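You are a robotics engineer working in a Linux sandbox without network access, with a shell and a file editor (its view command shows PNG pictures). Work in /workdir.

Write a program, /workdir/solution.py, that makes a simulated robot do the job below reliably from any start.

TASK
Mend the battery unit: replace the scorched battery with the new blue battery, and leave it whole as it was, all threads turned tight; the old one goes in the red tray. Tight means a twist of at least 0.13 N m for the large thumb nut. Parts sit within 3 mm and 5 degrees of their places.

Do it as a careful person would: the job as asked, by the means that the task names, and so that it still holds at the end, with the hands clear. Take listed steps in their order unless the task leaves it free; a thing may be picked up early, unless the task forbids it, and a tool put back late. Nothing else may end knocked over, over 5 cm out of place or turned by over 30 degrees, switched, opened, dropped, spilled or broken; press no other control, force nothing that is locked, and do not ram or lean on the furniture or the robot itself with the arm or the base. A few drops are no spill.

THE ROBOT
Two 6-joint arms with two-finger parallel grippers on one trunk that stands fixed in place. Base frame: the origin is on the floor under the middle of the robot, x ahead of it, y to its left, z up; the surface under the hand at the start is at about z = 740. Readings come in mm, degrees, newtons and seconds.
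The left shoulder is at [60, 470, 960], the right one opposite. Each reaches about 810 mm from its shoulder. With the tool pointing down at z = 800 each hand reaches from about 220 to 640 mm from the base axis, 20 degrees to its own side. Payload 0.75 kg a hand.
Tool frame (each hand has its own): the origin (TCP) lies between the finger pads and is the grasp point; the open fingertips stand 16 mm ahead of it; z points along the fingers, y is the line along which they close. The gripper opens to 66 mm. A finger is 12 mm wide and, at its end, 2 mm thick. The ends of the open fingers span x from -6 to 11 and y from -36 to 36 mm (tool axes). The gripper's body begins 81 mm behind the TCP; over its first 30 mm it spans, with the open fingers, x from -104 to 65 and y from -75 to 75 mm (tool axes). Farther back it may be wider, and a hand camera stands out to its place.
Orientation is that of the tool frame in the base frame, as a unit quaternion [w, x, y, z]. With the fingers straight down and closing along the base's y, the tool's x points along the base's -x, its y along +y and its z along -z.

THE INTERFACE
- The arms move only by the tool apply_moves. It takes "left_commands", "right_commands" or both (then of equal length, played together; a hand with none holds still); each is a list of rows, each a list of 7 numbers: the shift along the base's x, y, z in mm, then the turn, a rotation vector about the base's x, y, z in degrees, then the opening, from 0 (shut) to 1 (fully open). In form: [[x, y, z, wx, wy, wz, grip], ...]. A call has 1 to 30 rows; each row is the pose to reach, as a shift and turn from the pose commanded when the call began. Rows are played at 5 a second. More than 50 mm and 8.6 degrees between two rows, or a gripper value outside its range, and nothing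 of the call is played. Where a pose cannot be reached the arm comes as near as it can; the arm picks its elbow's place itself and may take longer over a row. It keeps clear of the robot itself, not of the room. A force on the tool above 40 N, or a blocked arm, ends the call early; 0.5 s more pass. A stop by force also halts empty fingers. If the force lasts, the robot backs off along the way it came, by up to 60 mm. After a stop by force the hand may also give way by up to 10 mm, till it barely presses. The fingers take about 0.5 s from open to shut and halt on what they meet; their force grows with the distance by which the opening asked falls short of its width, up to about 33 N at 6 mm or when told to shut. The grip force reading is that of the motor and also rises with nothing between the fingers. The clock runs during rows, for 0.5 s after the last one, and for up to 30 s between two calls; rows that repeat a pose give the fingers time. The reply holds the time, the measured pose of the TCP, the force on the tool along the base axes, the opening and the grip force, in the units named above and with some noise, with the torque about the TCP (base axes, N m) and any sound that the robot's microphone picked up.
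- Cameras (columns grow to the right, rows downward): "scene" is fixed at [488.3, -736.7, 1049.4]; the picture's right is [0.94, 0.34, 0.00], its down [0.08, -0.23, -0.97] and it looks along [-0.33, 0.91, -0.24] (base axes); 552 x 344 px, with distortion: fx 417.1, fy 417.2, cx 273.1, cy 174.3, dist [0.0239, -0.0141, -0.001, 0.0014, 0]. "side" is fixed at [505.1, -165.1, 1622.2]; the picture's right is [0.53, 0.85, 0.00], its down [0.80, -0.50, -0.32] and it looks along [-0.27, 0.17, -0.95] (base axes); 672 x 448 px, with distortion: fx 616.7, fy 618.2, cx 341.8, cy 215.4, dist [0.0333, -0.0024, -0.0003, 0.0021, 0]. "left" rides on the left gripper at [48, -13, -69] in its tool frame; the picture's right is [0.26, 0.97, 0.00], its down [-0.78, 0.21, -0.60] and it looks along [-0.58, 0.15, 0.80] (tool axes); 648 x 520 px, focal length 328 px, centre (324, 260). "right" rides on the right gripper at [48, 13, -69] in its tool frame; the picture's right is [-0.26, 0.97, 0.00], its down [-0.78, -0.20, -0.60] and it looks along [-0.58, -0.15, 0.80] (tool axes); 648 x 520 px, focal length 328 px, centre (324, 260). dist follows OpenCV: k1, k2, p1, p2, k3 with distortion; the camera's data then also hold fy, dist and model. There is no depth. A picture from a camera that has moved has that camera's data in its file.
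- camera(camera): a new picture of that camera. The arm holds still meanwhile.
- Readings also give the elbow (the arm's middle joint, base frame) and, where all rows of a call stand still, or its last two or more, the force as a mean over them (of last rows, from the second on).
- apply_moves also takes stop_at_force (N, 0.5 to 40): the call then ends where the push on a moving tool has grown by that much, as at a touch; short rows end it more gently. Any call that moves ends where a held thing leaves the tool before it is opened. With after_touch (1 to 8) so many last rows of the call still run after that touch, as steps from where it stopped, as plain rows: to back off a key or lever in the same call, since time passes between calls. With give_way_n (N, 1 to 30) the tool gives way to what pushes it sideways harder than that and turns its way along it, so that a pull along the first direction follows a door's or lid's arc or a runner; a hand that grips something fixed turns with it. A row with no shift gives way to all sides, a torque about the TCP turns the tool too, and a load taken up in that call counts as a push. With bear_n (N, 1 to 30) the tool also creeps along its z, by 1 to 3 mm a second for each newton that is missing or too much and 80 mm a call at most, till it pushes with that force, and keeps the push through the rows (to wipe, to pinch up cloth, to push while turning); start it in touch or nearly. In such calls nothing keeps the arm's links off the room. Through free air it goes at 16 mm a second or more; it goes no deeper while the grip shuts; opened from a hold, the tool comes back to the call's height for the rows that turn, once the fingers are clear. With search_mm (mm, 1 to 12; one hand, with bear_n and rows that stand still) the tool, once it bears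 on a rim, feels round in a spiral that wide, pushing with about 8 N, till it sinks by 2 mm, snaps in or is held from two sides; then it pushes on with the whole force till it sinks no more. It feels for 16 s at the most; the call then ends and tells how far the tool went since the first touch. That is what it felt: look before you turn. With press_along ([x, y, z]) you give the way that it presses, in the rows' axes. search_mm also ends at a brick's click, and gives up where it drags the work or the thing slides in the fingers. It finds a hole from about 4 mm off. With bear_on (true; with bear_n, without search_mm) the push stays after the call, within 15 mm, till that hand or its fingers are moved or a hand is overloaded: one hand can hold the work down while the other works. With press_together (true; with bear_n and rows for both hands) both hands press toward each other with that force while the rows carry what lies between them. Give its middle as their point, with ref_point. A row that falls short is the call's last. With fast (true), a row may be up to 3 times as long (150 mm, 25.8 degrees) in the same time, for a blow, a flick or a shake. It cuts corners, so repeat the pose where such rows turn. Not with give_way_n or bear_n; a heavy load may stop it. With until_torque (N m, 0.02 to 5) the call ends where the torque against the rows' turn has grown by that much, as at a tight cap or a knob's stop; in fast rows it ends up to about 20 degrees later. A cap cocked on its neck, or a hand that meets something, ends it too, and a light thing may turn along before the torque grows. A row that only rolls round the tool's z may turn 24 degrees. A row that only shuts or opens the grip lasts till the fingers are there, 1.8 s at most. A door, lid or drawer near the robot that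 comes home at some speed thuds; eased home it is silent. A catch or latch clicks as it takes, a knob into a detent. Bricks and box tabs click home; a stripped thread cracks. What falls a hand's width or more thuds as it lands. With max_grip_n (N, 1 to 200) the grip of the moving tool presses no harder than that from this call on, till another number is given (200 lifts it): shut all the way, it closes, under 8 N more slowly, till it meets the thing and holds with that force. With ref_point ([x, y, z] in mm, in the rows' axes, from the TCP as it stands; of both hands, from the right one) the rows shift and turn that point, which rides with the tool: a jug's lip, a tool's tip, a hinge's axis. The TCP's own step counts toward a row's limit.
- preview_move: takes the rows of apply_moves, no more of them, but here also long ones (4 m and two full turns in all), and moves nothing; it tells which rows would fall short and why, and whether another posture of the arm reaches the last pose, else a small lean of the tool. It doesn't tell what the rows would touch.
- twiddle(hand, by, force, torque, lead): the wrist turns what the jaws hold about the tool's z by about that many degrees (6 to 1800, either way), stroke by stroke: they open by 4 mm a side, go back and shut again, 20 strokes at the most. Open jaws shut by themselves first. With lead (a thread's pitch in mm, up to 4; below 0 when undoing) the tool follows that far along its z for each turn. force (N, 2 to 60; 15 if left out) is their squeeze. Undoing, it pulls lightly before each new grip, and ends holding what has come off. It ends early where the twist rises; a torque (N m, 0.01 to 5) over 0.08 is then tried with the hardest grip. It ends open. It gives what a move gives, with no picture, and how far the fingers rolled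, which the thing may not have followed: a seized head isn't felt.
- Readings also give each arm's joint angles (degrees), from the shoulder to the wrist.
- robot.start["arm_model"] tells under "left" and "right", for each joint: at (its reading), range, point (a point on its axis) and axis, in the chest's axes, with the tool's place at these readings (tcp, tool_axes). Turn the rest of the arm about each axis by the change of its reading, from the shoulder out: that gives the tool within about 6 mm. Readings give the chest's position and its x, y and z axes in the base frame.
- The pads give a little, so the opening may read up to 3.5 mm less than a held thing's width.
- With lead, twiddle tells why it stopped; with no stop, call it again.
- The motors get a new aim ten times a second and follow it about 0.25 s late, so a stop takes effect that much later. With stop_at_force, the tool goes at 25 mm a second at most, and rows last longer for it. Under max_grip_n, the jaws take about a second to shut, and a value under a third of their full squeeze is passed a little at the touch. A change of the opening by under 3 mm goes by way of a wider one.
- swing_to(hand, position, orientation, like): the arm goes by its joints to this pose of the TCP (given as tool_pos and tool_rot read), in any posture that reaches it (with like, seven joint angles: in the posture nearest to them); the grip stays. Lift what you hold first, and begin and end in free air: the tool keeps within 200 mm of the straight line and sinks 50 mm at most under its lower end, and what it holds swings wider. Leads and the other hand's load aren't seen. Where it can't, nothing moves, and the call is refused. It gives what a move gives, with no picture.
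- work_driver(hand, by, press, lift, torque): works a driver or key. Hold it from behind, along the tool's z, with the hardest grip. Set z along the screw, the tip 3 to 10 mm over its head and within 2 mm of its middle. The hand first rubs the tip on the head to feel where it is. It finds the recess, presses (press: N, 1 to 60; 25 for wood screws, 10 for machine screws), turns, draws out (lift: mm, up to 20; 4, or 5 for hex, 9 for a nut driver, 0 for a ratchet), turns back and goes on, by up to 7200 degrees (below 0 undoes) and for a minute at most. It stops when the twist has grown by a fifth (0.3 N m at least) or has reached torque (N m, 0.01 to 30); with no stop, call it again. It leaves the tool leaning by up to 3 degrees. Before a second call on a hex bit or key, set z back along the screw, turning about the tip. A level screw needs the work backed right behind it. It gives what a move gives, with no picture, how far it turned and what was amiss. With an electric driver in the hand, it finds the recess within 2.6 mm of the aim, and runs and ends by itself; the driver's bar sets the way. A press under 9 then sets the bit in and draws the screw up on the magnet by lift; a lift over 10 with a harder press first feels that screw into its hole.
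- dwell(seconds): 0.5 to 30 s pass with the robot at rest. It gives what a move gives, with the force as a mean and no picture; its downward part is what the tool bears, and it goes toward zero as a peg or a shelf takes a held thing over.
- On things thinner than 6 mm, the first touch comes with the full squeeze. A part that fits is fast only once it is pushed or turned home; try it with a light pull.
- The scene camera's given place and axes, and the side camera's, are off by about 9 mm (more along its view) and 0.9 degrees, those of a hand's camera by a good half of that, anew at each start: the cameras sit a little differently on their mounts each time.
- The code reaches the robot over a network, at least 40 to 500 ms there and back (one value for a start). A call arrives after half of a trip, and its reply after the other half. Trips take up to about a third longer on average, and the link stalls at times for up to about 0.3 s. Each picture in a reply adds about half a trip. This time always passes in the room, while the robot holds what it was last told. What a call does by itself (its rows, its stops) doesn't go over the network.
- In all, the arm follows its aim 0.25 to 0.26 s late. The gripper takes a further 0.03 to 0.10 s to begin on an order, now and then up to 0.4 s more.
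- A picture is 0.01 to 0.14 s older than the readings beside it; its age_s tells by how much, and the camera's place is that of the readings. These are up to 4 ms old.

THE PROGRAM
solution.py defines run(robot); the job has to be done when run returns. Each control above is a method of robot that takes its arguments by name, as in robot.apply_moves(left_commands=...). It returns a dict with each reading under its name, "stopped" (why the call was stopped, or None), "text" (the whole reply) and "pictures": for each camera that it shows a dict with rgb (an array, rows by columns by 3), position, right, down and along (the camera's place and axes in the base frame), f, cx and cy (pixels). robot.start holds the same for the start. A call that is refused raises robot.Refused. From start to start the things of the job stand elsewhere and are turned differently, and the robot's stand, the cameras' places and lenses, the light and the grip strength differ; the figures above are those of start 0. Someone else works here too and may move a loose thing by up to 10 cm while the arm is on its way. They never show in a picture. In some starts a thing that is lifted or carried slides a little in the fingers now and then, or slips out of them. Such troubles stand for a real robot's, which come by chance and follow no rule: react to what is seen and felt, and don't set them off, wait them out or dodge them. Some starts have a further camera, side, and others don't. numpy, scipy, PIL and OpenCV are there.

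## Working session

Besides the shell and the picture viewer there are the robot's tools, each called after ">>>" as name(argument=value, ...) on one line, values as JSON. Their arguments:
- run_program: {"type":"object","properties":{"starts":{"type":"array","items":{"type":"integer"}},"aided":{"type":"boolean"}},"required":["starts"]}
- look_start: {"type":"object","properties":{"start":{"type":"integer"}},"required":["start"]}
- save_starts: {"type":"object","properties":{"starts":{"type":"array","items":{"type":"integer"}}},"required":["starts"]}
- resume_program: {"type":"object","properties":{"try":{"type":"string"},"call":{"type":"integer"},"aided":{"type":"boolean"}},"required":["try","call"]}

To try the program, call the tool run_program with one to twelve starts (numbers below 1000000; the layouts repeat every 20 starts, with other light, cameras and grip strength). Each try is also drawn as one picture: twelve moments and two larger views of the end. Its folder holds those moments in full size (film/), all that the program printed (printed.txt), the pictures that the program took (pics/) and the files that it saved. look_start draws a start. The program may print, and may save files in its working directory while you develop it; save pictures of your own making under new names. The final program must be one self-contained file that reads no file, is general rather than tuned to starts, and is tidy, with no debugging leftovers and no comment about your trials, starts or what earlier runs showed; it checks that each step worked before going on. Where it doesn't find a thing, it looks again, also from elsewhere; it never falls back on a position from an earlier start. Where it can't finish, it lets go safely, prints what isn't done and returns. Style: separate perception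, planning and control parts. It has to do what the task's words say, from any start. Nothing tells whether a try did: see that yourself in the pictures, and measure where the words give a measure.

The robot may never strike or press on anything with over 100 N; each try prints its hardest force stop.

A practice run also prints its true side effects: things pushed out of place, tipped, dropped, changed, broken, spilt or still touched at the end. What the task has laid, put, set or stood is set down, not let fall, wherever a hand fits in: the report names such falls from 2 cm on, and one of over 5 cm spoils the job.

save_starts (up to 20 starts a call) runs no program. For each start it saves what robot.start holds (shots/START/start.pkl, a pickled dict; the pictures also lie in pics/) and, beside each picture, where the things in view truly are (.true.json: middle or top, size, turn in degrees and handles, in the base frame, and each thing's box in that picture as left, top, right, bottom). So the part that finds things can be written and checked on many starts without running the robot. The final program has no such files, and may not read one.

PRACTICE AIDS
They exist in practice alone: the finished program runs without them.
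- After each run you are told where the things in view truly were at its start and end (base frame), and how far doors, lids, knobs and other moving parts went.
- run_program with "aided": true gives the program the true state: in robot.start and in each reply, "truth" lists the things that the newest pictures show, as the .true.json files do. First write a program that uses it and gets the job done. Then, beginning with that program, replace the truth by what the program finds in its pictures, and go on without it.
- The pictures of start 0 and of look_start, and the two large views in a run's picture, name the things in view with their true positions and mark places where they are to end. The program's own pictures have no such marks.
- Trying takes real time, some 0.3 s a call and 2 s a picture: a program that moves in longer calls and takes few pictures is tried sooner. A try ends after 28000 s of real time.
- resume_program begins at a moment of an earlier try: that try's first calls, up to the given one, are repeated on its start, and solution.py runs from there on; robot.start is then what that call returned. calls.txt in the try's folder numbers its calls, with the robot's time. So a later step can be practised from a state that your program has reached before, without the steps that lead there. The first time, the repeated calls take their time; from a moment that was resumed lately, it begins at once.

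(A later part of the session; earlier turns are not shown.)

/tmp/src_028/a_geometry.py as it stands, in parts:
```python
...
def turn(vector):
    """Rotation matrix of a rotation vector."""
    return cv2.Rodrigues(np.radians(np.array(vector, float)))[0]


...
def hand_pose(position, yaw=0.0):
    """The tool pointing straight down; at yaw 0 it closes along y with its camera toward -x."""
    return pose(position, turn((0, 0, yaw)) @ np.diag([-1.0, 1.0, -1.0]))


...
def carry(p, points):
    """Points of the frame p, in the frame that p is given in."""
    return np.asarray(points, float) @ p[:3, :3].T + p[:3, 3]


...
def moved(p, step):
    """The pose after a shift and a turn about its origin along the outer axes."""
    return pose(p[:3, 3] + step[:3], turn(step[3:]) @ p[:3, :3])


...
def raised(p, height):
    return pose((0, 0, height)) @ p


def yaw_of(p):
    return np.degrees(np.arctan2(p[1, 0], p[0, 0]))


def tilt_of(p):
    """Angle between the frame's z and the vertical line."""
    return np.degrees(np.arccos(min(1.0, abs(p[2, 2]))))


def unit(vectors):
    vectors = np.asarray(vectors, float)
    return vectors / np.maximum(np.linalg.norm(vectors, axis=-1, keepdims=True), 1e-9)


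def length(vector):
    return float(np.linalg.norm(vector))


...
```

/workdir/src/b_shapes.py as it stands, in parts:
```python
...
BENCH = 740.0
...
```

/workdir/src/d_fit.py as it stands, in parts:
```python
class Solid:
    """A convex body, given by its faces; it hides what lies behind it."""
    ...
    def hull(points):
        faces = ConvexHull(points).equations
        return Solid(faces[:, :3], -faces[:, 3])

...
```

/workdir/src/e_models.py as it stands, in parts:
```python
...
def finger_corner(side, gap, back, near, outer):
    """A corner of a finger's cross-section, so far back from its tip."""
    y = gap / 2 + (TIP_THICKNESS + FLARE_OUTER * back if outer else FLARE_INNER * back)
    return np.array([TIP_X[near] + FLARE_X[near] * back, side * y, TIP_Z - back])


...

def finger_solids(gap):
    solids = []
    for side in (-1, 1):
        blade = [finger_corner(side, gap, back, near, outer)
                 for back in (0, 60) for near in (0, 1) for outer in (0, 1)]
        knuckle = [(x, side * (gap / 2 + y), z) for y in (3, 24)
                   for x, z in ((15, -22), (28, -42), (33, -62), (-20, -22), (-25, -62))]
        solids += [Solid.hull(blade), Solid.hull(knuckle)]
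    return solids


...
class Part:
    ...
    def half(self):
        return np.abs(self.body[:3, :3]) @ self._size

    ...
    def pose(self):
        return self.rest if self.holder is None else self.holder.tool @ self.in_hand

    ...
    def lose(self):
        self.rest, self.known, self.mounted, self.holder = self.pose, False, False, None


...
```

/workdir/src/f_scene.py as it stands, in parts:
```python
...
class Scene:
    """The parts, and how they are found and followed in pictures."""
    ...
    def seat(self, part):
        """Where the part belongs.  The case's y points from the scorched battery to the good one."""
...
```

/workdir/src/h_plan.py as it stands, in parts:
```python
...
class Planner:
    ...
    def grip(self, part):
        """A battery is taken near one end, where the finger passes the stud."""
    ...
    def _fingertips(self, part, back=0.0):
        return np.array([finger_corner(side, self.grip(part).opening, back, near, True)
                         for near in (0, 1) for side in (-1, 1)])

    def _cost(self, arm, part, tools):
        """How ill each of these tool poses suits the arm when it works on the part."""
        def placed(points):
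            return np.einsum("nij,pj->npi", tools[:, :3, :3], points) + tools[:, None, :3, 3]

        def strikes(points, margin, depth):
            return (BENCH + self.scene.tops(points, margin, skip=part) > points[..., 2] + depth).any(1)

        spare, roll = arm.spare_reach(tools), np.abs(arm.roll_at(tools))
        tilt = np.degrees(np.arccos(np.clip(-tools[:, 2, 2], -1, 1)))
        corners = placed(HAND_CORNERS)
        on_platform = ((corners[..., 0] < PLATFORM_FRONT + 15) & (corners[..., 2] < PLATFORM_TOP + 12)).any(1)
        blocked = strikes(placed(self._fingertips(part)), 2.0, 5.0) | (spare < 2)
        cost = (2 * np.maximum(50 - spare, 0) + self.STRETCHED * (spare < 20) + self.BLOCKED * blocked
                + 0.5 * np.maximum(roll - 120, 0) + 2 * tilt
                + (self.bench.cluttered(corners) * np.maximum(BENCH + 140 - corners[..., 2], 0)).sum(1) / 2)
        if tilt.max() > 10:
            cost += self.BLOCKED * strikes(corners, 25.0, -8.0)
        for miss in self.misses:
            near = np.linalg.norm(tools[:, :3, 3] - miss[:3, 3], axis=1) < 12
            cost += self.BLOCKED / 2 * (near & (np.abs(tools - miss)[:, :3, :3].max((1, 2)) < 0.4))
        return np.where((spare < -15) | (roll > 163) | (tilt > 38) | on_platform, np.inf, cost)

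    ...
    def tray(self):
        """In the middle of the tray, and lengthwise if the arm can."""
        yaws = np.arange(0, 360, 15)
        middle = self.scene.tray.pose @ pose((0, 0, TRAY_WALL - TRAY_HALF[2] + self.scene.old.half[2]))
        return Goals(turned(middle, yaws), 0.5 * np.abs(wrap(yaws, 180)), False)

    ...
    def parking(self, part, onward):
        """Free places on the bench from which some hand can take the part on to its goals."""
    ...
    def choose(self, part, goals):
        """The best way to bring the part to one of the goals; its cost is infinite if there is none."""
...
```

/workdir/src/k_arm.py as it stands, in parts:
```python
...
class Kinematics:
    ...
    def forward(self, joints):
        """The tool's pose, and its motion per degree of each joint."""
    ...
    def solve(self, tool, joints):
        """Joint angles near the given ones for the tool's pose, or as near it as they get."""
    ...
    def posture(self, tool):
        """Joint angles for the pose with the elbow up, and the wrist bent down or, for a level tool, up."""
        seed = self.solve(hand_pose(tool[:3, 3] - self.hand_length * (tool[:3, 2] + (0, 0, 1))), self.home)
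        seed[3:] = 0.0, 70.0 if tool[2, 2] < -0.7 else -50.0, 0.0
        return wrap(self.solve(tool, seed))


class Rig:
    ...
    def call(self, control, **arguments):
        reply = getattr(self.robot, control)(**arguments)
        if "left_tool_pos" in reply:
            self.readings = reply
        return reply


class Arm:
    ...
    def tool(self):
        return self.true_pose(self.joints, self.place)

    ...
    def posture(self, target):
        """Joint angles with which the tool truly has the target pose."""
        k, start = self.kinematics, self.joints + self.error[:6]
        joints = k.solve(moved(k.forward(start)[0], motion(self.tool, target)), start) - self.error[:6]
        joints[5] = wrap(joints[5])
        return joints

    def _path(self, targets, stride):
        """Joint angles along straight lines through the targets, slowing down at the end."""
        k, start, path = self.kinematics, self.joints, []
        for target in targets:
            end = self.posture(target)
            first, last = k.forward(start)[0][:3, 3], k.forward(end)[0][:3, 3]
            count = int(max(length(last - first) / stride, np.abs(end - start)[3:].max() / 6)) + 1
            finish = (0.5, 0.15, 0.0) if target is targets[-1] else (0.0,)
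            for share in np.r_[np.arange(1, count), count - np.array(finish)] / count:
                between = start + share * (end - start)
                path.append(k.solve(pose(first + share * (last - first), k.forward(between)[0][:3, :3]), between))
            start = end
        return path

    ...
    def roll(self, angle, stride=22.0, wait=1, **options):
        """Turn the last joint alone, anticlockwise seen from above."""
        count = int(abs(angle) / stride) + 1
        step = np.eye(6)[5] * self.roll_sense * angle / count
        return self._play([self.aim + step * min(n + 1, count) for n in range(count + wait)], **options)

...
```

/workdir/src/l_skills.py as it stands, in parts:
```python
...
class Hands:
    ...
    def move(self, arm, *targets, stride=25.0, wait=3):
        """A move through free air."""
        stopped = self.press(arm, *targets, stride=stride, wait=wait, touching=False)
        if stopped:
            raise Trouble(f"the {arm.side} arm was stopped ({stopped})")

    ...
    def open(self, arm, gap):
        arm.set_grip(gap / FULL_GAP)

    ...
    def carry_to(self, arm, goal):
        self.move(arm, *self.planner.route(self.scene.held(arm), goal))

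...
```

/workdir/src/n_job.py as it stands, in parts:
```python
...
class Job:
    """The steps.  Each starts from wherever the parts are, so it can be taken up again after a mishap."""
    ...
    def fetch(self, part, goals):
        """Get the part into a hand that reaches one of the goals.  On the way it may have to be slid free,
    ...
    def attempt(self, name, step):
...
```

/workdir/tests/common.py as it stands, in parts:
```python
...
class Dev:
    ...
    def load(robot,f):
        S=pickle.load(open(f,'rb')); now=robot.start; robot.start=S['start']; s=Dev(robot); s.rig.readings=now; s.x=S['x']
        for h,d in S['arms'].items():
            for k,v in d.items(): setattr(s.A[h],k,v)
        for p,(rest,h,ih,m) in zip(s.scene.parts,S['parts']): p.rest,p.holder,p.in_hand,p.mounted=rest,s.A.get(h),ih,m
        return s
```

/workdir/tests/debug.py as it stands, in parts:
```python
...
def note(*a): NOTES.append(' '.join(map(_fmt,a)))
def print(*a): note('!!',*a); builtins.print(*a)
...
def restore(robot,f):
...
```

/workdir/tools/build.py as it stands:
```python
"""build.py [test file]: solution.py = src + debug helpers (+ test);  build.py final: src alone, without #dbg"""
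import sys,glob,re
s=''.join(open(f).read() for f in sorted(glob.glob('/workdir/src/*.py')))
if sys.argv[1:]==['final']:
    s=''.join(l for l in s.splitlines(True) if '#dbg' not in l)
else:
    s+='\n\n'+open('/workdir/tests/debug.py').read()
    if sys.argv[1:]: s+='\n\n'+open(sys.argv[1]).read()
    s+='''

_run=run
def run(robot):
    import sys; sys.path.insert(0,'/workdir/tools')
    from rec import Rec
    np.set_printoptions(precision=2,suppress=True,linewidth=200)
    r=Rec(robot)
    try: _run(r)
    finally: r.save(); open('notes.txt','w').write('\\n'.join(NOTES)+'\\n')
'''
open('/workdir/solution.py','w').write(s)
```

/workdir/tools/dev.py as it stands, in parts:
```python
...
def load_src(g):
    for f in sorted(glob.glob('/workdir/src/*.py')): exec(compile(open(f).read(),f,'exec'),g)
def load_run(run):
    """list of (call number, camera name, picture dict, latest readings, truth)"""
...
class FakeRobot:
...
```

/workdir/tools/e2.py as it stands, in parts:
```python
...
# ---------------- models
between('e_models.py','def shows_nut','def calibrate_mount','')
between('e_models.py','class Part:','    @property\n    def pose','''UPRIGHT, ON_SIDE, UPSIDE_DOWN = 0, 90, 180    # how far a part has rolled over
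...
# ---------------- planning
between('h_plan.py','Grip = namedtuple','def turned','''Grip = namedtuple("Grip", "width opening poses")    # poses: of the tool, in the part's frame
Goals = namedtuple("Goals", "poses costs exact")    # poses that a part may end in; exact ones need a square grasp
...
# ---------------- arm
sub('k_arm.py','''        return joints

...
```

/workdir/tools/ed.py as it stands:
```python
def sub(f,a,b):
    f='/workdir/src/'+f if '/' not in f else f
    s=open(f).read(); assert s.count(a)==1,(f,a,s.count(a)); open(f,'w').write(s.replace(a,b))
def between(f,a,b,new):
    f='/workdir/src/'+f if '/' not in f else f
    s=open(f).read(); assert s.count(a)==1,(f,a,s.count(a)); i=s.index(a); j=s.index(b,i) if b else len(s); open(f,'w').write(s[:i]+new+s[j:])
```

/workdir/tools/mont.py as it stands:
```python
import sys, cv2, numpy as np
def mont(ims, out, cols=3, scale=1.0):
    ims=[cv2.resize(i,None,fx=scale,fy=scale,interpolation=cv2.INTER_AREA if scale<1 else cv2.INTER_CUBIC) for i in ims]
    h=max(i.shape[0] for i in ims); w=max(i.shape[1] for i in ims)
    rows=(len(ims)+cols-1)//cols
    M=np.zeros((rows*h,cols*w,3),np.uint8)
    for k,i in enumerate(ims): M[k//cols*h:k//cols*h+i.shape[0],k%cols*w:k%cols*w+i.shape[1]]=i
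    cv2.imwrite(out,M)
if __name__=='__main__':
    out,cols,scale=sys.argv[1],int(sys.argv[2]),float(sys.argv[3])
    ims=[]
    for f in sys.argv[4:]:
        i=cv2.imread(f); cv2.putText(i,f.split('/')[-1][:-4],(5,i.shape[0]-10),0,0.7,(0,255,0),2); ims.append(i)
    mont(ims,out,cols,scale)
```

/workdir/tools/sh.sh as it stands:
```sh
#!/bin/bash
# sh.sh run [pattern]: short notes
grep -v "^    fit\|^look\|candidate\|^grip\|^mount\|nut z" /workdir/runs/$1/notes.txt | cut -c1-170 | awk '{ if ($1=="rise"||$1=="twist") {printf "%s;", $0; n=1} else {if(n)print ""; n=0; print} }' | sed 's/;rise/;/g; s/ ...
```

>>> resume_program(try="028_start8", call=229, aided=true)

```text
start 8: the program ran to its end; ended at 607 s after 40 calls; force stops 0; side effects: none; picture: runs/030_start8/film.png
truly, at the start (base frame, mm): blue battery middle [365.0, -6.0, 763.0], turned -90.0 degrees; blue battery middle [335.0, 160.0, 749.0], turned -28.0 degrees; yellow clamp bar middle [365.0, -40.0, 778.0], turned -90.0 degrees; large thumb nut middle [365.0, -40.0, 789.0], turned -90.0 degrees; scorched battery middle [365.0, -74.0, 763.0], turned -90.0 degrees; red tray top [331.0, -219.0, 744.0], turned -76.0 degrees; red tray middle [331.0, -219.0, 753.0], turned -76.0 degrees; battery unit case middle [365.0, -40.0, 765.0], turned -90.0 degrees; red plug middle [401.0, -410.0, 746.0], turned -90.0 degrees; parts bin middle [590.0, -100.0, 802.0], turned -90.0 degrees; pencil middle [585.0, -245.0, 744.0], turned 8.0 degrees; red lead middle [315.0, -460.0, 743.0]; insulating tape middle [495.0, 40.0, 749.0], turned -90.0 degrees; red plug middle [401.0, -510.0, 746.0], turned -90.0 degrees; used adapter board middle [645.0, -85.0, 748.0], turned -104.0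 degrees; used adapter board middle [678.0, -120.0, 748.0], turned -82.0 degrees
truly, at the end (base frame, mm): blue battery middle [366.0, -4.0, 763.0], turned -90.0 degrees; blue battery middle [365.0, -72.0, 763.0], turned 90.0 degrees; yellow clamp bar middle [366.0, -38.0, 778.0], turned -90.0 degrees; large thumb nut middle [366.0, -38.0, 793.0], turned 92.0 degrees; scorched battery middle [333.0, -217.0, 753.0], turned -91.0 degrees; red tray top [331.0, -219.0, 744.0], turned -76.0 degrees; battery unit case middle [366.0, -38.0, 765.0], turned -90.0 degrees; insulating tape middle [495.0, 40.0, 749.0], turned -90.0 degrees; red tray middle [331.0, -219.0, 753.0], turned -76.0 degrees; parts bin middle [590.0, -100.0, 802.0], turned -90.0 degrees; steel parts dish middle [570.0, 150.0, 761.0], turned -90.0 degrees; used adapter board middle [645.0, -85.0, 748.0], turned -104.0 degrees; pencil middle [585.0, -245.0, 744.0], turned 8.0 degrees; cell tester's contact clip middle [515.0, 333.0, 770.0], turned to -0.0 degrees (shut 0.0, open 100.0); tester's TEST key middle [525.0, 307.0, 764.0], slid to -0.0 (shut 0.0, open 2.0); used adapter board middle [678.0, -120.0, 748.0], turned -82.0 degrees
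truly, parts that move: cell tester's contact clip turns from 0 (shut) to 100 (open) degrees: -0 at the start, -0 to -0 on the way, -0 at the end; tester's TEST key slides from 0 (shut) to 2 (open) mm: -0 at the start, -0 to -0 on the way, -0 at the end
```

```bash
cd /workdir/tools; ./sh.sh 030_start8; cat > tr.py <<'E'
"""tr.py run name: the true track of a thing"""
from dev import *
L=pickle.load(open('../runs/'+sys.argv[1]+'/log.pkl','rb')); last=None
for i,(n,k,r) in enumerate(L):
    if n=='camera':
        for x in r.get('truth') or []:
            if sys.argv[2] in x['name'] and 'centre' in x and (len(sys.argv)<4 or x['centre'][2]<int(sys.argv[3])):
                s=(x['centre'],x.get('tilt',0))
                if s!=last: print(i,'(%d %d %d) t%d'%(*s[0],s[1]),end='; ')
                last=s
print()
E
python3 tr.py 030_start8 nut
```

```text
== again 0 call 0 t 503.10
inspect right thumb nut [ 274.4  -106.07  746.  ] call 9
   identify thumb nut 2 [(0, 56, array([ 273., -107.,  747.])), (90, 28, array([ 275., -105.,  752.])), (90, 18, array([ 276., -106.,  752.])), (90, 15, array([321., -91.
== put on the thumb nut 0 call 9 t 523.90
fetch thumb nut 0 right False 1 roll -60.00 tilt 0.00
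at thumb nut [-0.64  0.24  0.93  0.4  -0.11  0.42]
in hand [-1.54 -0.13 14.24] [-0.1   0.52] 21.20
line up [-0.47 -0.02  0.07 -0.38  0.29 -0.21]
on stud [-0.47 -1.73  4.65]
pull -0.01
3 (268 -106 746) t0; 19 (268 -104 783) t3; 22 (363 -39 799) t2; 28 (366 -37 801) t2; 
```

```bash
cd /workdir/tools; cat > ../tests/drop_t.py <<'E'
def run(robot):
    job=restore(robot,'/workdir/runs/@RUN/snap_@CALL.pkl'); h=job.hands; sc=job.scene; part=getattr(sc,'@PART'); rng=np.random.default_rng(@SEED)
    key={'nut':'nut','old':'scorch','new':'blue batt','bar':'clamp'}['@PART']
    def true():
        T=[t for t in robot.log[-1][2].get('truth') or [] if key in t['name'] and 'centre' in t and length(np.array(t['centre'])-sc.good.pose[:3,3])>9]
        return (T[0]['centre'],T[0].get('tilt',0)) if T else None
    ident=Scene.identify
    def identify(self,sight,p,e):
        r=ident(self,sight,p,e); note('VERDICT',p.name,r,p.lying,p.perched,p.pose[:3,3].round(),round(tilt_of(p.pose)),'truth',true(),'call',len(robot.log)-1); return r
    Scene.identify=identify
    for mode in @MODES:
        def get(): job.fetch(part,job.planner.seat(part))
        if not job.attempt('get',get): break
        arm=part.holder; c=sc.case.pose[:3,3]; side=np.sign(arm.kinematics.shoulder[1])
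        try:
            if mode[0]=='b':
                m=job.planner.choose(part,job.planner.parking(part,job.planner.seat(part))); p=m.goal[:3,3].copy(); p[0]=max(p[0],h.bench.front+100)
                if length(p[:2]-sc.tray.pose[:2,3])<130: p[:2]=c[0]-30,c[1]+170
                h.carry_to(arm,pose(p,part.pose[:3,:3])); h.move(arm,raised(arm.tool,25))
                tilt=float(mode[1:]); h.move(arm,arm.tool@pose(rotation=turn((0,tilt,0) if '@PART'=='nut' else (tilt,0,0))),stride=8)
            else:
                dx,dy=eval(mode[1:]); p=carry(sc.case.pose,(dx,dy,0)); h.carry_to(arm,pose(p,part.pose[:3,:3]))
                h.move(arm,raised(arm.tool,max(BENCH+59+part.half[2]-part.pose[2,3],0)))
            h.open(arm,66); h.rig.call('dwell',seconds=1); part.lose(); note('DROPPED',mode,part.pose[:3,3])
            h.move(arm,hand_pose(arm.tool[:3,3]+(0,0,50),yaw_of(arm.tool)+180))
        except Trouble as t: print(t)
        if not job.attempt('find',job.find_again): break
    else: job.attempt('get',lambda:job.fetch(part,job.planner.seat(part)))
E
cat > drop.sh <<'E'
#!/bin/bash
# drop.sh RUN CALL PART SEED MODES
sed "s/@RUN/$1/;s/@CALL/$2/;s/@PART/$3/g;s/@SEED/$4/;s/@MODES/$5/" /workdir/tests/drop_t.py > /workdir/tests/drop.py
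cd /workdir; python3 tools/build.py tests/drop.py
E
chmod +x drop.sh; ./drop.sh 028_start10 89 nut 1 "['b50','b60','b45']"
```

```text
(no output)
```

>>> resume_program(try="028_start10", call=89, aided=true)

```text
start 10: the program crashed; ended at 339 s after 61 calls; force stops 0; side effects: none; picture: runs/031_start10/film.png
truly, at the start (base frame, mm): blue battery middle [415.0, 44.0, 763.0], turned -90.0 degrees; blue battery middle [472.0, 211.0, 749.0], turned -17.0 degrees; yellow clamp bar middle [415.0, 10.0, 778.0], turned -90.0 degrees; large thumb nut middle [415.0, 10.0, 789.0], turned -90.0 degrees; scorched battery middle [415.0, -24.0, 763.0], turned -90.0 degrees; red tray top [383.0, -196.0, 744.0], turned -88.0 degrees; red tray middle [383.0, -196.0, 753.0], turned -88.0 degrees; battery unit case middle [415.0, 10.0, 765.0], turned -90.0 degrees; red plug middle [451.0, -360.0, 746.0], turned -90.0 degrees; red lead middle [365.0, -410.0, 743.0]; insulating tape middle [545.0, 90.0, 749.0], turned -90.0 degrees; pencil middle [635.0, -195.0, 744.0], turned 8.0 degrees; parts bin middle [640.0, -50.0, 802.0], turned -90.0 degrees; red plug middle [451.0, -460.0, 746.0], turned -90.0 degrees; small screw middle [599.0, 179.0, 756.0], turned 70.0 degrees; small screw middle [611.0, 221.0, 756.0], turned -24.0 degrees
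truly, at the end (base frame, mm): blue battery middle [415.0, 43.0, 763.0], turned -90.0 degrees; blue battery middle [472.0, 211.0, 749.0], turned -17.0 degrees; yellow clamp bar middle [415.0, 10.0, 783.0], turned -90.0 degrees; large thumb nut middle [342.0, 135.0, 746.0], turned -47.0 degrees; scorched battery middle [415.0, -24.0, 763.0], turned -90.0 degrees; red tray top [383.0, -196.0, 744.0], turned -88.0 degrees; battery unit case middle [415.0, 9.0, 765.0], turned -90.0 degrees; insulating tape middle [545.0, 90.0, 749.0], turned -90.0 degrees; small screw middle [599.0, 179.0, 756.0], turned 70.0 degrees; small screw middle [611.0, 221.0, 756.0], turned -24.0 degrees; steel parts dish middle [620.0, 200.0, 761.0], turned -90.0 degrees; small screw middle [631.0, 190.0, 756.0], turned 23.0 degrees; red lead middle [365.0, -410.0, 743.0]; red plug middle [451.0, -360.0, 746.0], turned -90.0 degrees; cell tester middle [595.0, 380.0, 754.0], turned -96.0 degrees; red tray middle [383.0, -196.0, 753.0], turned -88.0 degrees
truly, parts that move: cell tester's contact clip turns from 0 (shut) to 100 (open) degrees: -0 at the start, -0 to -0 on the way, -0 at the end; tester's TEST key slides from 0 (shut) to 2 (open) mm: -0 at the start, -0 to -0 on the way, -0 at the end
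Traceback (most recent call last):
  File "solution.py", line 2336, in run
    try: _run(r)
         ~~~~^^^
  File "solution.py", line 2324, in run
    h.move(arm,hand_pose(arm.tool[:3,3]+(0,0,50),yaw_of(arm.tool)+180))
    ~~~~~~^^^^^^^^^^^^^^^^^^^^^^^^^^^^^^^^^^^^^^^^^^^^^^^^^^^^^^^^^^^^^
  File "solution.py", line 1624, in move
    stopped = self.press(arm, *targets, stride=stride, wait=wait, touching=False)
  File "solution.py", line 1615, in press
    stopped = arm.travel(*targets, stride=stride, wait=wait, touching=touching)
  File "solution.py", line 1519, in travel
    stopped = self._play(aims + aims[-1:] * wait)
  File "solution.py", line 1465, in _play
    stopped = self.rig.call("apply_moves", **{f"{self.side}_commands": rows}, **options)["stopped"]
              ~~~~~~~~~~~~~^^^^^^^^^^^^^^^^^^^^^^^^^^^^^^^^^^^^^^^^^^^^^^^^^^^^^^^^^^^^^
  File "solution.py", line 1374, in call
    reply = getattr(self.robot, control)(**arguments)
  File "/workdir/tools/rec.py", line 9, in call
    r=f(**k); s.log.append((name,k,r)); return r
Refused: row 1 steps farther than a row can; nothing moved
```

```bash
cd /workdir/tools; ./sh.sh 031_start10; python3 tr.py 031_start10 nut; python3 - <<'E'
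import pickle,numpy as np
L=pickle.load(open('/workdir/runs/031_start10/log.pkl','rb'))
for i in range(len(L)-8,len(L)):
    n,k,r=L[i]; s='left'
    print(i,n,{a:(len(b) if isinstance(b,list) else b) for a,b in k.items()},r.get('stopped'),r.get(s+'_tool_pos'),r.get(s+'_joint angles'))
E
```

```text
== get 0 call 0 t 171.70
fetch thumb nut 0 left False 54 roll 11.00 tilt 0.00
at thumb nut [ 0.97  0.26 -0.32  0.19  0.08  0.16]
in hand [ 0.24 -0.13 12.27] [0.22 0.  ] 22.90
DROPPED b50 [378.55 164.22 810.11]
== find 0 call 16 t 206.80
inspect left thumb nut [393.55 230.47 746.  ] call 24
   identify thumb nut 3 [(90, 60, array([394., 232., 754.])), (90, 31, array([394., 236., 754.])), (90, 28, array([389., 236., 752.])), (90, 26, array([396., 235., 751.])
VERDICT thumb nut True 90 False [394. 232. 752.] 0 truth ([395.0, 231.0, 751.0] 90) call 24
== get 0 call 24 t 222.70
fetch thumb nut 90 left True 171 roll -73.00 tilt 0.00
at thumb nut [-0.32  0.06 -0.12 -0.61  0.4  -1.  ]
in hand [ 0.07  0.03 12.41] [-0.86 -0.09] 21.10
park thumb nut [-20.   130.    13.39] 69.22 168.60
down thumb nut -1.99
inspect left thumb nut [394.02 140.55 753.39] call 44
   identify thumb nut 5 [(0, 63, array([390., 129., 746.])), (180, 21, array([391., 127., 747.])), (0, 19, array([398.,  98., 797.]))]
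VERDICT thumb nut True 0 False [390. 129. 746.] 0 truth ([391.0, 129.0, 746.0] 0) call 44
fetch thumb nut 0 left False 59 roll 70.00 tilt 0.00
at thumb nut [ 0.29  0.25 -1.36  0.75 -0.86 -0.07]
in hand [-0.59 -0.04 12.03] [-1.11  0.33] 21.10
DROPPED b60 [398.35 159.21 809.18]
2 (317 89 746) t0; 10 (318 90 781) t0; 18 (395 231 751) t90; 36 (401 231 782) t93; 38 (394 141 784) t61; 44 (391 129 746) t0; 55 (394 132 779) t4; 
53 apply_moves {'left_commands': 10} None [392.2, 130.9, 768.9] [46.3, 39.8, 0.0, 87.9, -2.2, 52.4, 74.5]
54 apply_moves {'left_commands': 10} None [392.5, 132.5, 789.7] [47.0, 37.5, 0.0, 87.7, -4.6, 55.4, 75.9]
55 camera {'camera': 'left'} None None None
56 apply_moves {'left_commands': 8} None [405.2, 150.4, 792.8] [45.0, 36.6, 0.0, 88.7, -6.4, 55.1, 74.6]
57 apply_moves {'left_commands': 6} None [407.8, 154.6, 817.3] [45.0, 33.8, 0.0, 88.6, -7.9, 58.1, 75.1]
58 apply_moves {'left_commands': 13} None [409.9, 160.9, 819.7] [26.7, 58.0, 0.0, 57.2, 37.6, 102.9, 46.2]
59 apply_moves {'left_commands': 1} None [410.0, 160.9, 819.8] [26.7, 58.1, 0.0, 57.1, 37.6, 102.9, 46.3]
60 dwell {'seconds': 1} None [410.1, 160.8, 819.8] [26.7, 58.1, 0.0, 57.1, 37.6, 102.9, 46.3]
```

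```bash
cd /workdir/tools; python3 - <<'E'
from ed import *
sub('k_arm.py','''            count = int(max(length(last - first) / stride, np.abs(end - start)[3:].max() / 6)) + 1
''','''            turning = max(np.abs(end - start)[3:].max(), *(length(k.forward(joints)[1][3:] @ (end - start))
                                                           for joints in (start, end)))
            count = int(max(length(last - first) / stride, turning / 6)) + 1
''')
E
for r in 028_start9 028_start10 028_start11 031_start10; do python3 tr.py $r clamp | cut -c1-250; done; ./drop.sh 028_start10 89 nut 1 "['b58','b62','b55','b-50']"
```

```text
5 (465 -40 778) t0; 84 (463 -41 778) t0; 103 (463 -42 804) t0; 105 (353 -193 784) t1; 110 (352 -194 745) t0; 188 (353 -192 783) t1; 190 (463 -42 802) t0; 193 (464 -42 800) t1; 199 (464 -40 778) t0; 234 (463 -41 778) t0; 258 (462 -41 778) t0; 
5 (415 10 778) t0; 99 (414 10 801) t0; 101 (386 170 799) t1; 106 (383 171 745) t0; 182 (385 170 779) t1; 184 (416 11 801) t0; 188 (415 11 799) t1; 194 (415 10 778) t0; 225 (415 9 778) t0; 245 (414 10 778) t0; 254 (413 10 778) t0; 316 (412 10 778) t0;
5 (465 -40 778) t0; 78 (465 -39 778) t0; 97 (465 -39 805) t0; 99 (535 -208 780) t1; 104 (535 -210 745) t0; 174 (535 -210 777) t0; 176 (465 -39 803) t0; 182 (466 -39 802) t0; 192 (465 -38 778) t0; 215 (466 -37 778) t0; 223 (466 -36 778) t0; 234 (466 -
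2 (415 10 778) t0; 44 (415 10 783) t6; 
```

>>> resume_program(try="028_start10", call=89, aided=true)

```text
start 10: the program crashed; ended at 195 s after 12 calls; force stops 0; side effects: bu nut is still touched; picture: runs/032_start10/film.png
truly, at the start (base frame, mm): blue battery middle [415.0, 44.0, 763.0], turned -90.0 degrees; blue battery middle [472.0, 211.0, 749.0], turned -17.0 degrees; yellow clamp bar middle [415.0, 10.0, 778.0], turned -90.0 degrees; large thumb nut middle [415.0, 10.0, 789.0], turned -90.0 degrees; scorched battery middle [415.0, -24.0, 763.0], turned -90.0 degrees; red tray top [383.0, -196.0, 744.0], turned -88.0 degrees; red tray middle [383.0, -196.0, 753.0], turned -88.0 degrees; battery unit case middle [415.0, 10.0, 765.0], turned -90.0 degrees; red plug middle [451.0, -360.0, 746.0], turned -90.0 degrees; red lead middle [365.0, -410.0, 743.0]; insulating tape middle [545.0, 90.0, 749.0], turned -90.0 degrees; pencil middle [635.0, -195.0, 744.0], turned 8.0 degrees; parts bin middle [640.0, -50.0, 802.0], turned -90.0 degrees; red plug middle [451.0, -460.0, 746.0], turned -90.0 degrees; small screw middle [599.0, 179.0, 756.0], turned 70.0 degrees; small screw middle [611.0, 221.0, 756.0], turned -24.0 degrees
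truly, at the end (base frame, mm): blue battery middle [415.0, 43.0, 763.0], turned -90.0 degrees; blue battery middle [472.0, 211.0, 749.0], turned -17.0 degrees; yellow clamp bar middle [415.0, 10.0, 778.0], turned -90.0 degrees; large thumb nut middle [405.0, 149.0, 804.0], turned -68.0 degrees; scorched battery middle [415.0, -24.0, 763.0], turned -90.0 degrees; red tray top [383.0, -196.0, 744.0], turned -88.0 degrees; battery unit case middle [415.0, 9.0, 765.0], turned -90.0 degrees; insulating tape middle [545.0, 90.0, 749.0], turned -90.0 degrees; small screw middle [599.0, 179.0, 756.0], turned 70.0 degrees; small screw middle [611.0, 221.0, 756.0], turned -24.0 degrees; steel parts dish middle [620.0, 200.0, 761.0], turned -90.0 degrees; small screw middle [631.0, 190.0, 756.0], turned 23.0 degrees; red lead middle [365.0, -410.0, 743.0]; red plug middle [451.0, -360.0, 746.0], turned -90.0 degrees; red tray middle [383.0, -196.0, 753.0], turned -88.0 degrees; red plug middle [451.0, -460.0, 746.0], turned -90.0 degrees
Traceback (most recent call last):
  File "solution.py", line 2338, in run
    try: _run(r)
         ~~~~^^^
  File "solution.py", line 2321, in run
    tilt=float(mode[1:]); h.move(arm,arm.tool@pose(rotation=turn((0,tilt,0) if 'nut'=='nut' else (tilt,0,0))),stride=8)
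                          ~~~~~~^^^^^^^^^^^^^^^^^^^^^^^^^^^^^^^^^^^^^^^^^^^^^^^^^^^^^^^^^^^^^^^^^^^^^^^^^^^^^^^^^^^^^^^
  File "solution.py", line 1626, in move
    stopped = self.press(arm, *targets, stride=stride, wait=wait, touching=False)
  File "solution.py", line 1617, in press
    stopped = arm.travel(*targets, stride=stride, wait=wait, touching=touching)
  File "solution.py", line 1521, in travel
    stopped = self._play(aims + aims[-1:] * wait)
  File "solution.py", line 1465, in _play
    stopped = self.rig.call("apply_moves", **{f"{self.side}_commands": rows}, **options)["stopped"]
              ~~~~~~~~~~~~~^^^^^^^^^^^^^^^^^^^^^^^^^^^^^^^^^^^^^^^^^^^^^^^^^^^^^^^^^^^^^
  File "solution.py", line 1374, in call
    reply = getattr(self.robot, control)(**arguments)
  File "/workdir/tools/rec.py", line 9, in call
    r=f(**k); s.log.append((name,k,r)); return r
Refused: row 15 steps farther than a row can; nothing moved
```

```bash
cd /workdir/tools; python3 - <<'E'
from dev import *
from scipy.spatial.transform import Rotation as R
L,P=load_run('../runs/031_start10')
for i in range(36,45):
    n,k,r=L[i]; s='left'
    if n!='camera':
        M=R.from_quat(np.roll(r[s+'_tool_rot'],-1)).as_matrix(); print(i,r[s+'_tool_pos'],'x',M[:,0],'z',M[:,2],r[s+'_wrist_force'],r[s+'_finger_gap'])
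mont([cv2.imread(p['file']) for i,c,p,l,t in P if i in(38,44)],'../view/a.jpg',2,1)
E
```

```text
37 [389.9, 137.9, 793.5] x [0.28 0.84 0.46] z [ 0.15  0.44 -0.89] [0.1, 1.5, 1.9] 21.1
39 [389.8, 137.2, 768.0] x [0.28 0.84 0.46] z [ 0.15  0.44 -0.89] [-6.1, 7.2, 3.6] 21.1
40 [391.7, 136.4, 760.4] x [0.29 0.84 0.47] z [ 0.16  0.44 -0.88] [-8.0, 8.5, 15.1] 21.1
41 [391.6, 138.2, 754.4] x [0.28 0.84 0.47] z [ 0.15  0.45 -0.88] [-6.9, 8.7, 6.3] 32.9
42 [385.7, 125.9, 779.5] x [0.27 0.84 0.46] z [ 0.15  0.44 -0.89] [0.7, -0.5, -7.3] 33.3
43 [381.4, 157.8, 809.4] x [-0.73  0.68 -0.01] z [ 0.01 -0.01 -1.  ] [1.5, -1.1, 3.4] 65.9
```

View /workdir/view/a.jpg

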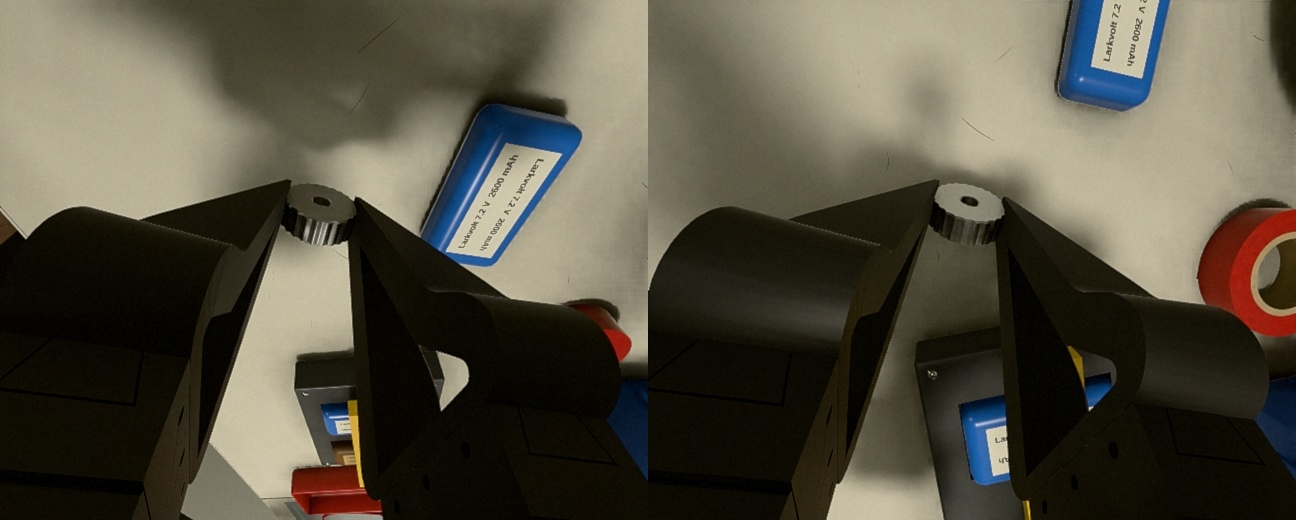

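View /workdir/runs/031_start10/film.png

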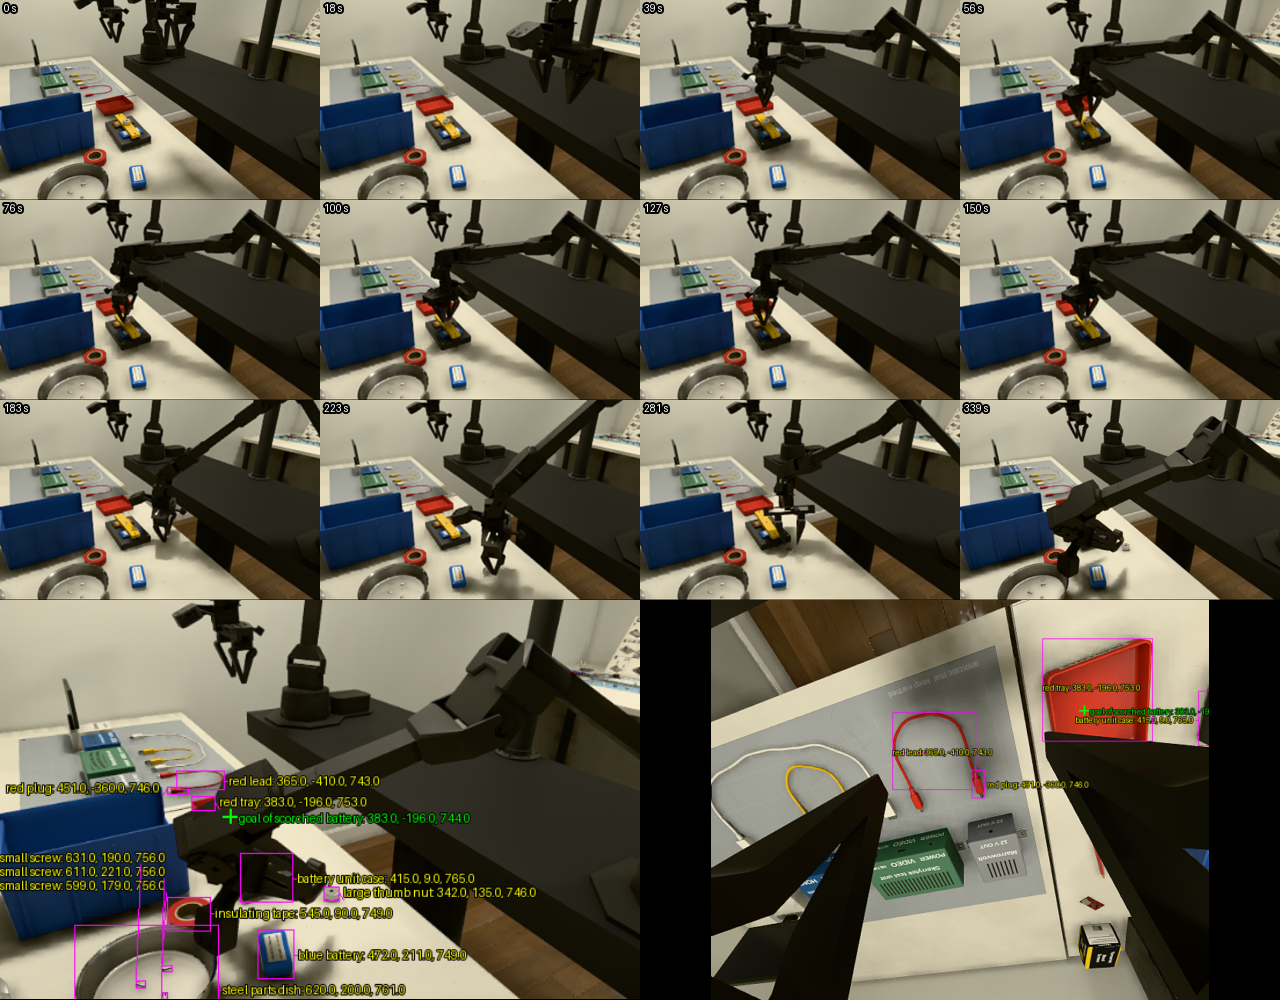

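```bash
cd /workdir/tools; python3 - <<'E'
from ed import *
sub('e_models.py','''def finger_solids(gap):
    solids = []
    for side in (-1, 1):
        blade = [finger_corner(side, gap, back, near, outer)
                 for back in (0, 60) for near in (0, 1) for outer in (0, 1)]
        knuckle = [(x, side * (gap / 2 + y), z) for y in (3, 24)
                   for x, z in ((15, -22), (28, -42), (33, -62), (-20, -22), (-25, -62))]
        solids += [Solid.hull(blade), Solid.hull(knuckle)]
    return solids
''','''def knuckle_corners(side, gap):
    return np.array([(x, side * (gap / 2 + y), z) for y in (3, 24)
                     for x, z in ((15, -22), (28, -42), (33, -62), (-20, -22), (-23, -42), (-25, -62))])


def finger_solids(gap):
    solids = []
    for side in (-1, 1):
        blade = [finger_corner(side, gap, back, near, outer)
                 for back in (0, 60) for near in (0, 1) for outer in (0, 1)]
        solids += [Solid.hull(blade), Solid.hull(knuckle_corners(side, gap))]
    return solids
''')
sub('h_plan.py','''        blocked = strikes(placed(self._fingertips(part)), 2.0, 5.0) | (spare < 2)
''','''        knuckles = placed(np.concatenate([knuckle_corners(side, self.grip(part).opening) for side in (-1, 1)]))
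        blocked = strikes(placed(self._fingertips(part)), 2.0, 5.0) | strikes(knuckles, 5.0, -2.0) | (spare < 2)
''')
sub('h_plan.py','''            cost += self.BLOCKED * strikes(corners, 25.0, -8.0)
''','''            cost += self.BLOCKED / 2 * strikes(np.concatenate([corners, knuckles], 1), 30.0, -12.0)
''')
sub('h_plan.py','''                + 0.5 * np.maximum(roll - 120, 0) + 2 * tilt
''','''                + 0.5 * np.maximum(roll - 120, 0) + 2 * tilt + 60 * strikes(placed(self._fingertips(part, 16)), 0.0, 0.0)
''')
sub('/workdir/tests/drop_t.py',"        except Trouble as t: print(t)","        except job.troubles as t: print(t)")
sub('/workdir/tests/drop_t.py',"tilt=float(mode[1:]); h.move(arm,arm.tool@pose(rotation=turn((0,tilt,0) if '@PART'=='nut' else (tilt,0,0))),stride=8)",
"tilt=float(mode[1:]); ax=np.cross((0,0,1),unit((arm.tool[:3,3]-arm.kinematics.shoulder)*(1,1,0))); h.move(arm,raised(arm.tool,max(tilt-50,0))); h.move(arm,moved(arm.tool,np.r_[0,0,0,-tilt*ax]),stride=8)")
E
./drop.sh 028_start10 89 nut 1 "['b50','b55','b45','b52']"
```

```text
(no output)
```

>>> resume_program(try="028_start10", call=89, aided=true)

```text
start 10: the program ran to its end; ended at 707 s after 228 calls; force stops 0; side effects: bu nut is still touched; picture: runs/033_start10/film.png
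truly, at the start (base frame, mm): blue battery middle [415.0, 44.0, 763.0], turned -90.0 degrees; blue battery middle [472.0, 211.0, 749.0], turned -17.0 degrees; yellow clamp bar middle [415.0, 10.0, 778.0], turned -90.0 degrees; large thumb nut middle [415.0, 10.0, 789.0], turned -90.0 degrees; scorched battery middle [415.0, -24.0, 763.0], turned -90.0 degrees; red tray top [383.0, -196.0, 744.0], turned -88.0 degrees; red tray middle [383.0, -196.0, 753.0], turned -88.0 degrees; battery unit case middle [415.0, 10.0, 765.0], turned -90.0 degrees; red plug middle [451.0, -360.0, 746.0], turned -90.0 degrees; red lead middle [365.0, -410.0, 743.0]; insulating tape middle [545.0, 90.0, 749.0], turned -90.0 degrees; pencil middle [635.0, -195.0, 744.0], turned 8.0 degrees; parts bin middle [640.0, -50.0, 802.0], turned -90.0 degrees; red plug middle [451.0, -460.0, 746.0], turned -90.0 degrees; small screw middle [599.0, 179.0, 756.0], turned 70.0 degrees; small screw middle [611.0, 221.0, 756.0], turned -24.0 degrees
truly, at the end (base frame, mm): blue battery middle [415.0, 43.0, 763.0], turned -90.0 degrees; blue battery middle [472.0, 211.0, 749.0], turned -17.0 degrees; yellow clamp bar middle [415.0, 10.0, 778.0], turned -90.0 degrees; large thumb nut middle [385.0, 112.0, 900.0], turned -115.0 degrees; scorched battery middle [415.0, -24.0, 763.0], turned -90.0 degrees; red tray top [383.0, -196.0, 744.0], turned -88.0 degrees; battery unit case middle [415.0, 9.0, 765.0], turned -90.0 degrees; insulating tape middle [548.0, 89.0, 749.0], turned -90.0 degrees; small screw middle [599.0, 179.0, 756.0], turned 70.0 degrees; red lead middle [365.0, -410.0, 743.0]; red plug middle [451.0, -360.0, 746.0], turned -90.0 degrees; small screw middle [611.0, 221.0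, 756.0], turned -24.0 degrees; steel parts dish middle [620.0, 200.0, 761.0], turned -90.0 degrees; red tray middle [383.0, -196.0, 753.0], turned -88.0 degrees; small screw middle [631.0, 190.0, 756.0], turned 23.0 degrees; red plug middle [451.0, -460.0, 746.0], turned -90.0 degrees
truly, parts that move: cell tester's contact clip turns from 0 (shut) to 100 (open) degrees: -0 at the start, -0 to -0 on the way, -0 at the end
Trying to get: the thumb nut has been moved.
Trying to get: it found no way there; nothing moved.
Trying to get: it found no way there; nothing moved.
Trying to get: it found no way there; nothing moved.
Trying to get: it found no way there; nothing moved.
Trying to get: it found no way there; nothing moved.
```

```bash
cd /workdir/tools; R=$(ls ../runs | tail -1); ./sh.sh $R | grep -v "^at \|^in hand\|^inspect\|^lookout\|^=="; python3 tr.py $R clamp
```

```text
fetch thumb nut 0 left False 54 roll 11.00 tilt 0.00
DROPPED b50 [403.19 140.4  813.15]
   identify thumb nut 1 [(0, 49, array([487., 114., 746.])), (90, 24, array([482., 121., 751.])), (180, 24, array([488., 113., 746.]))]
VERDICT thumb nut True 0 False [487. 114. 746.] 0 truth ([488.0, 113.0, 746.0] 0) call 24
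fetch thumb nut 0 left False 92 roll -95.00 tilt 0.00
DROPPED b55 [402.03 138.63 821.88]
   identify thumb nut 1 [(90, 61, array([477., 152., 754.])), (90, 52, array([480., 149., 754.])), (90, 51, array([477., 152., 754.])), (90, 35, array([479., 149., 753.])
VERDICT thumb nut True 90 False [478. 151. 752.] 0 truth ([480.0, 150.0, 751.0] 90) call 52
fetch thumb nut 90 left True 215 roll -5.00 tilt 0.00
   identify thumb nut 1 [(90, 40, array([477., 151., 754.])), (90, 26, array([480., 148., 753.])), (90, 19, array([482., 152., 751.])), (0, 15, array([480., 149., 746.]))
VERDICT thumb nut True 90 False [477. 150. 752.] 0 truth ([480.0, 150.0, 751.0] 90) call 56
park thumb nut [-70.   110.    13.39] -42.60 168.73
down thumb nut -1.86
   identify thumb nut 4 [(0, 62, array([335., 126., 746.])), (180, 28, array([336., 125., 747.])), (90, 25, array([373.,  74., 793.])), (180, 20, array([369.,  67., 797.]
VERDICT thumb nut True 0 False [335. 126. 746.] 0 truth ([337.0, 126.0, 746.0] 0) call 70
fetch thumb nut 0 left False 62 roll 54.00 tilt 0.00
DROPPED b45 [397.97 142.56 807.43]
   identify thumb nut 2 [(90, 31, array([462., 126., 752.])), (0, 20, array([468., 121., 746.])), (90, 16, array([398.,  88., 793.])), (90, 15, array([393.,  68., 790.]))
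VERDICT thumb nut True 90 False [462. 126. 752.] 0 truth ([470.0, 119.0, 746.0] 180) call 94
fetch thumb nut 90 left True 215 roll 6.00 tilt 0.00
   identify thumb nut 1 [(180, 37, array([469., 120., 747.])), (0, 33, array([468., 120., 746.])), (90, 20, array([461., 124., 752.]))]
VERDICT thumb nut True 180 False [469. 120. 746.] 0 truth ([470.0, 119.0, 746.0] 180) call 96
!! Trying to get: the thumb nut has been moved.
fetch thumb nut 180 left True 139 roll -49.00 tilt 0.00
swing right [ 0.12 -0.08  0.25 -0.08 -0.33 -0.14] [-0.06 -1.2  -0.65  0.    0.01 -0.05]
swing left [ 0.13 -0.45  0.04  0.04 -0.36 -0.11] [ 0.01 -1.16 -0.4   0.01  0.   -0.08]
!! Trying to get: it found no way there; nothing moved.
park thumb nut [-20. 140.   6.] 87.51 114.07
down thumb nut -0.71
fetch thumb nut 180 left True 112 roll -94.00 tilt 0.00
swing right [ 0.02 -0.18 -0.45  0.02 -0.03 -0.14] [-0.06 -1.2  -0.65  0.    0.01 -0.05]
swing right [-0.08 -0.08  0.05  0.02 -0.23 -0.34] [-0.06 -1.15 -0.68  0.    0.04 -0.05]
swing left [ 0.11 -0.52  0.19 -0.26 -0.44 -0.03] [ 0.01 -1.3  -0.38 -0.02 -0.02 -0.05]
!! Trying to get: it found no way there; nothing moved.
park thumb nut [-20. 140.   6.] -137.12 113.43
down thumb nut -0.02
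fetch thumb nut 180 left True 112 roll -93.00 tilt 0.00
swing right [-0.08 -0.18 -0.45  0.02 -0.03 -0.34] [-0.06 -1.15 -0.68  0.    0.04 -0.05]
swing right [-0.08  0.02 -0.05  0.02 -0.23 -0.34] [-0.06 -1.1  -0.73  0.    0.13 -0.05]
swing left [ 0.11 -0.42  0.09 -0.16 -0.44 -0.13] [ 0.03 -1.1  -0.46 -0.02  0.12  0.03]
!! Trying to get: it found no way there; nothing moved.
park thumb nut [-20. 140.   6.] -2.27 113.90
down thumb nut -1.55
fetch thumb nut 180 left True 112 roll 41.00 tilt 0.00
swing right [ 0.02 -0.08 -0.45  0.02  0.07 -0.34] [-0.06 -1.1  -0.73  0.    0.13 -0.05]
swing right [-0.08 -0.18  0.05  0.02 -0.33 -0.44] [-0.06 -1.04 -0.76  0.    0.19 -0.05]
swing left [ 0.14 -0.37 -0.04 -0.26 -0.37 -0.31] [ 0.03 -1.1  -0.56 -0.03  0.09  0.07]
!! Trying to get: it found no way there; nothing moved.
park thumb nut [-20. 140.   6.] -2.11 113.27
down thumb nut 0.24
fetch thumb nut 180 left True 112 roll 42.00 tilt 0.00
swing right [ 0.02 -0.28 -0.35  0.02 -0.03 -0.44] [-0.06 -1.04 -0.76  0.    0.19 -0.05]
swing right [-0.08 -0.18  0.25  0.02 -0.43 -0.04] [-0.06 -1.04 -0.72  0.    0.16 -0.05]
swing left [ 0.25 -0.28 -0.22 -0.16 -0.18 -0.3 ] [-0.   -1.16 -0.43 -0.08  0.05  0.07]
!! Trying to get: it found no way there; nothing moved.
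2 (415 10 778) t0; 
```

```bash
cd /workdir/tools; cat > t3.py <<'E'
from dev import *
g={'note':lambda *a:None}; load_src(g); globals().update({k:v for k,v in g.items() if k[0]!='_'})
L=pickle.load(open('../runs/028_start10/log.pkl','rb')); job=Job(FakeRobot(L[0][2]))
for arm in job.arms:
  k=arm.kinematics; side=np.sign(k.shoulder[1])
  for x in (285,435):
    for yaw in (0,):
        j=k.posture(hand_pose((x,side*110,905),yaw)); print(arm.side,x,yaw)
        for a,y in ((0,110),(15,110),(30,110),(45,110),(60,110),(75,110),(90,110),(90,0)):
            j=k.solve(pose((x,side*y,905),turn((-a*side,0,0)))@hand_pose((0,0,0),yaw),j); print('   ',a,y,j.round())
E
python3 t3.py
```

```text
left 285 0
    0 110 [58. 18. 96.  0. 66. 58.]
    15 110 [ 54.  12. 107.  12.  50.  47.]
    30 110 [ 49.   7. 117.  34.  36.  25.]
    45 110 [ 44.   7. 126.  70.  33. -13.]
    60 110 [ 40.  10. 133. 102.  43. -47.]
    75 110 [ 37.  18. 136. 118.  61. -66.]
    90 110 [ 35.  29. 136. 124.  81. -77.]
    90 0 [ 50.  34. 119. 137.  70. -72.]
left 435 0
    0 110 [44. 36. 65.  0. 78. 44.]
    15 110 [39. 30. 78. 13. 63. 34.]
    30 110 [35. 26. 89. 32. 52. 18.]
    45 110 [30. 25. 97. 56. 47. -6.]
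    60 110 [ 26.  27. 103.  80.  52. -30.]
    75 110 [ 24.  32. 106.  98.  63. -47.]
    90 110 [ 23.  40. 106. 109.  77. -58.]
    90 0 [ 36.  46.  91. 118.  67. -53.]
right 285 0
    0 110 [58. 18. 96.  0. 66. 58.]
    15 110 [ 54.  12. 107.  12.  50.  47.]
    30 110 [ 49.   7. 117.  34.  36.  25.]
    45 110 [ 44.   7. 126.  70.  33. -13.]
    60 110 [ 40.  10. 133. 102.  43. -47.]
    75 110 [ 37.  18. 136. 118.  61. -66.]
    90 110 [ 35.  29. 136. 124.  81. -77.]
    90 0 [ 50.  34. 119. 137.  70. -72.]
right 435 0
    0 110 [44. 36. 65.  0. 78. 44.]
    15 110 [39. 30. 78. 13. 63. 34.]
    30 110 [35. 26. 89. 32. 52. 18.]
    45 110 [30. 25. 97. 56. 47. -6.]
    60 110 [ 27.  27. 103.  80.  52. -30.]
    75 110 [ 24.  33. 106.  98.  63. -47.]
    90 110 [ 23.  40. 106. 109.  77. -58.]
    90 0 [ 36.  46.  91. 118.  67. -53.]
```

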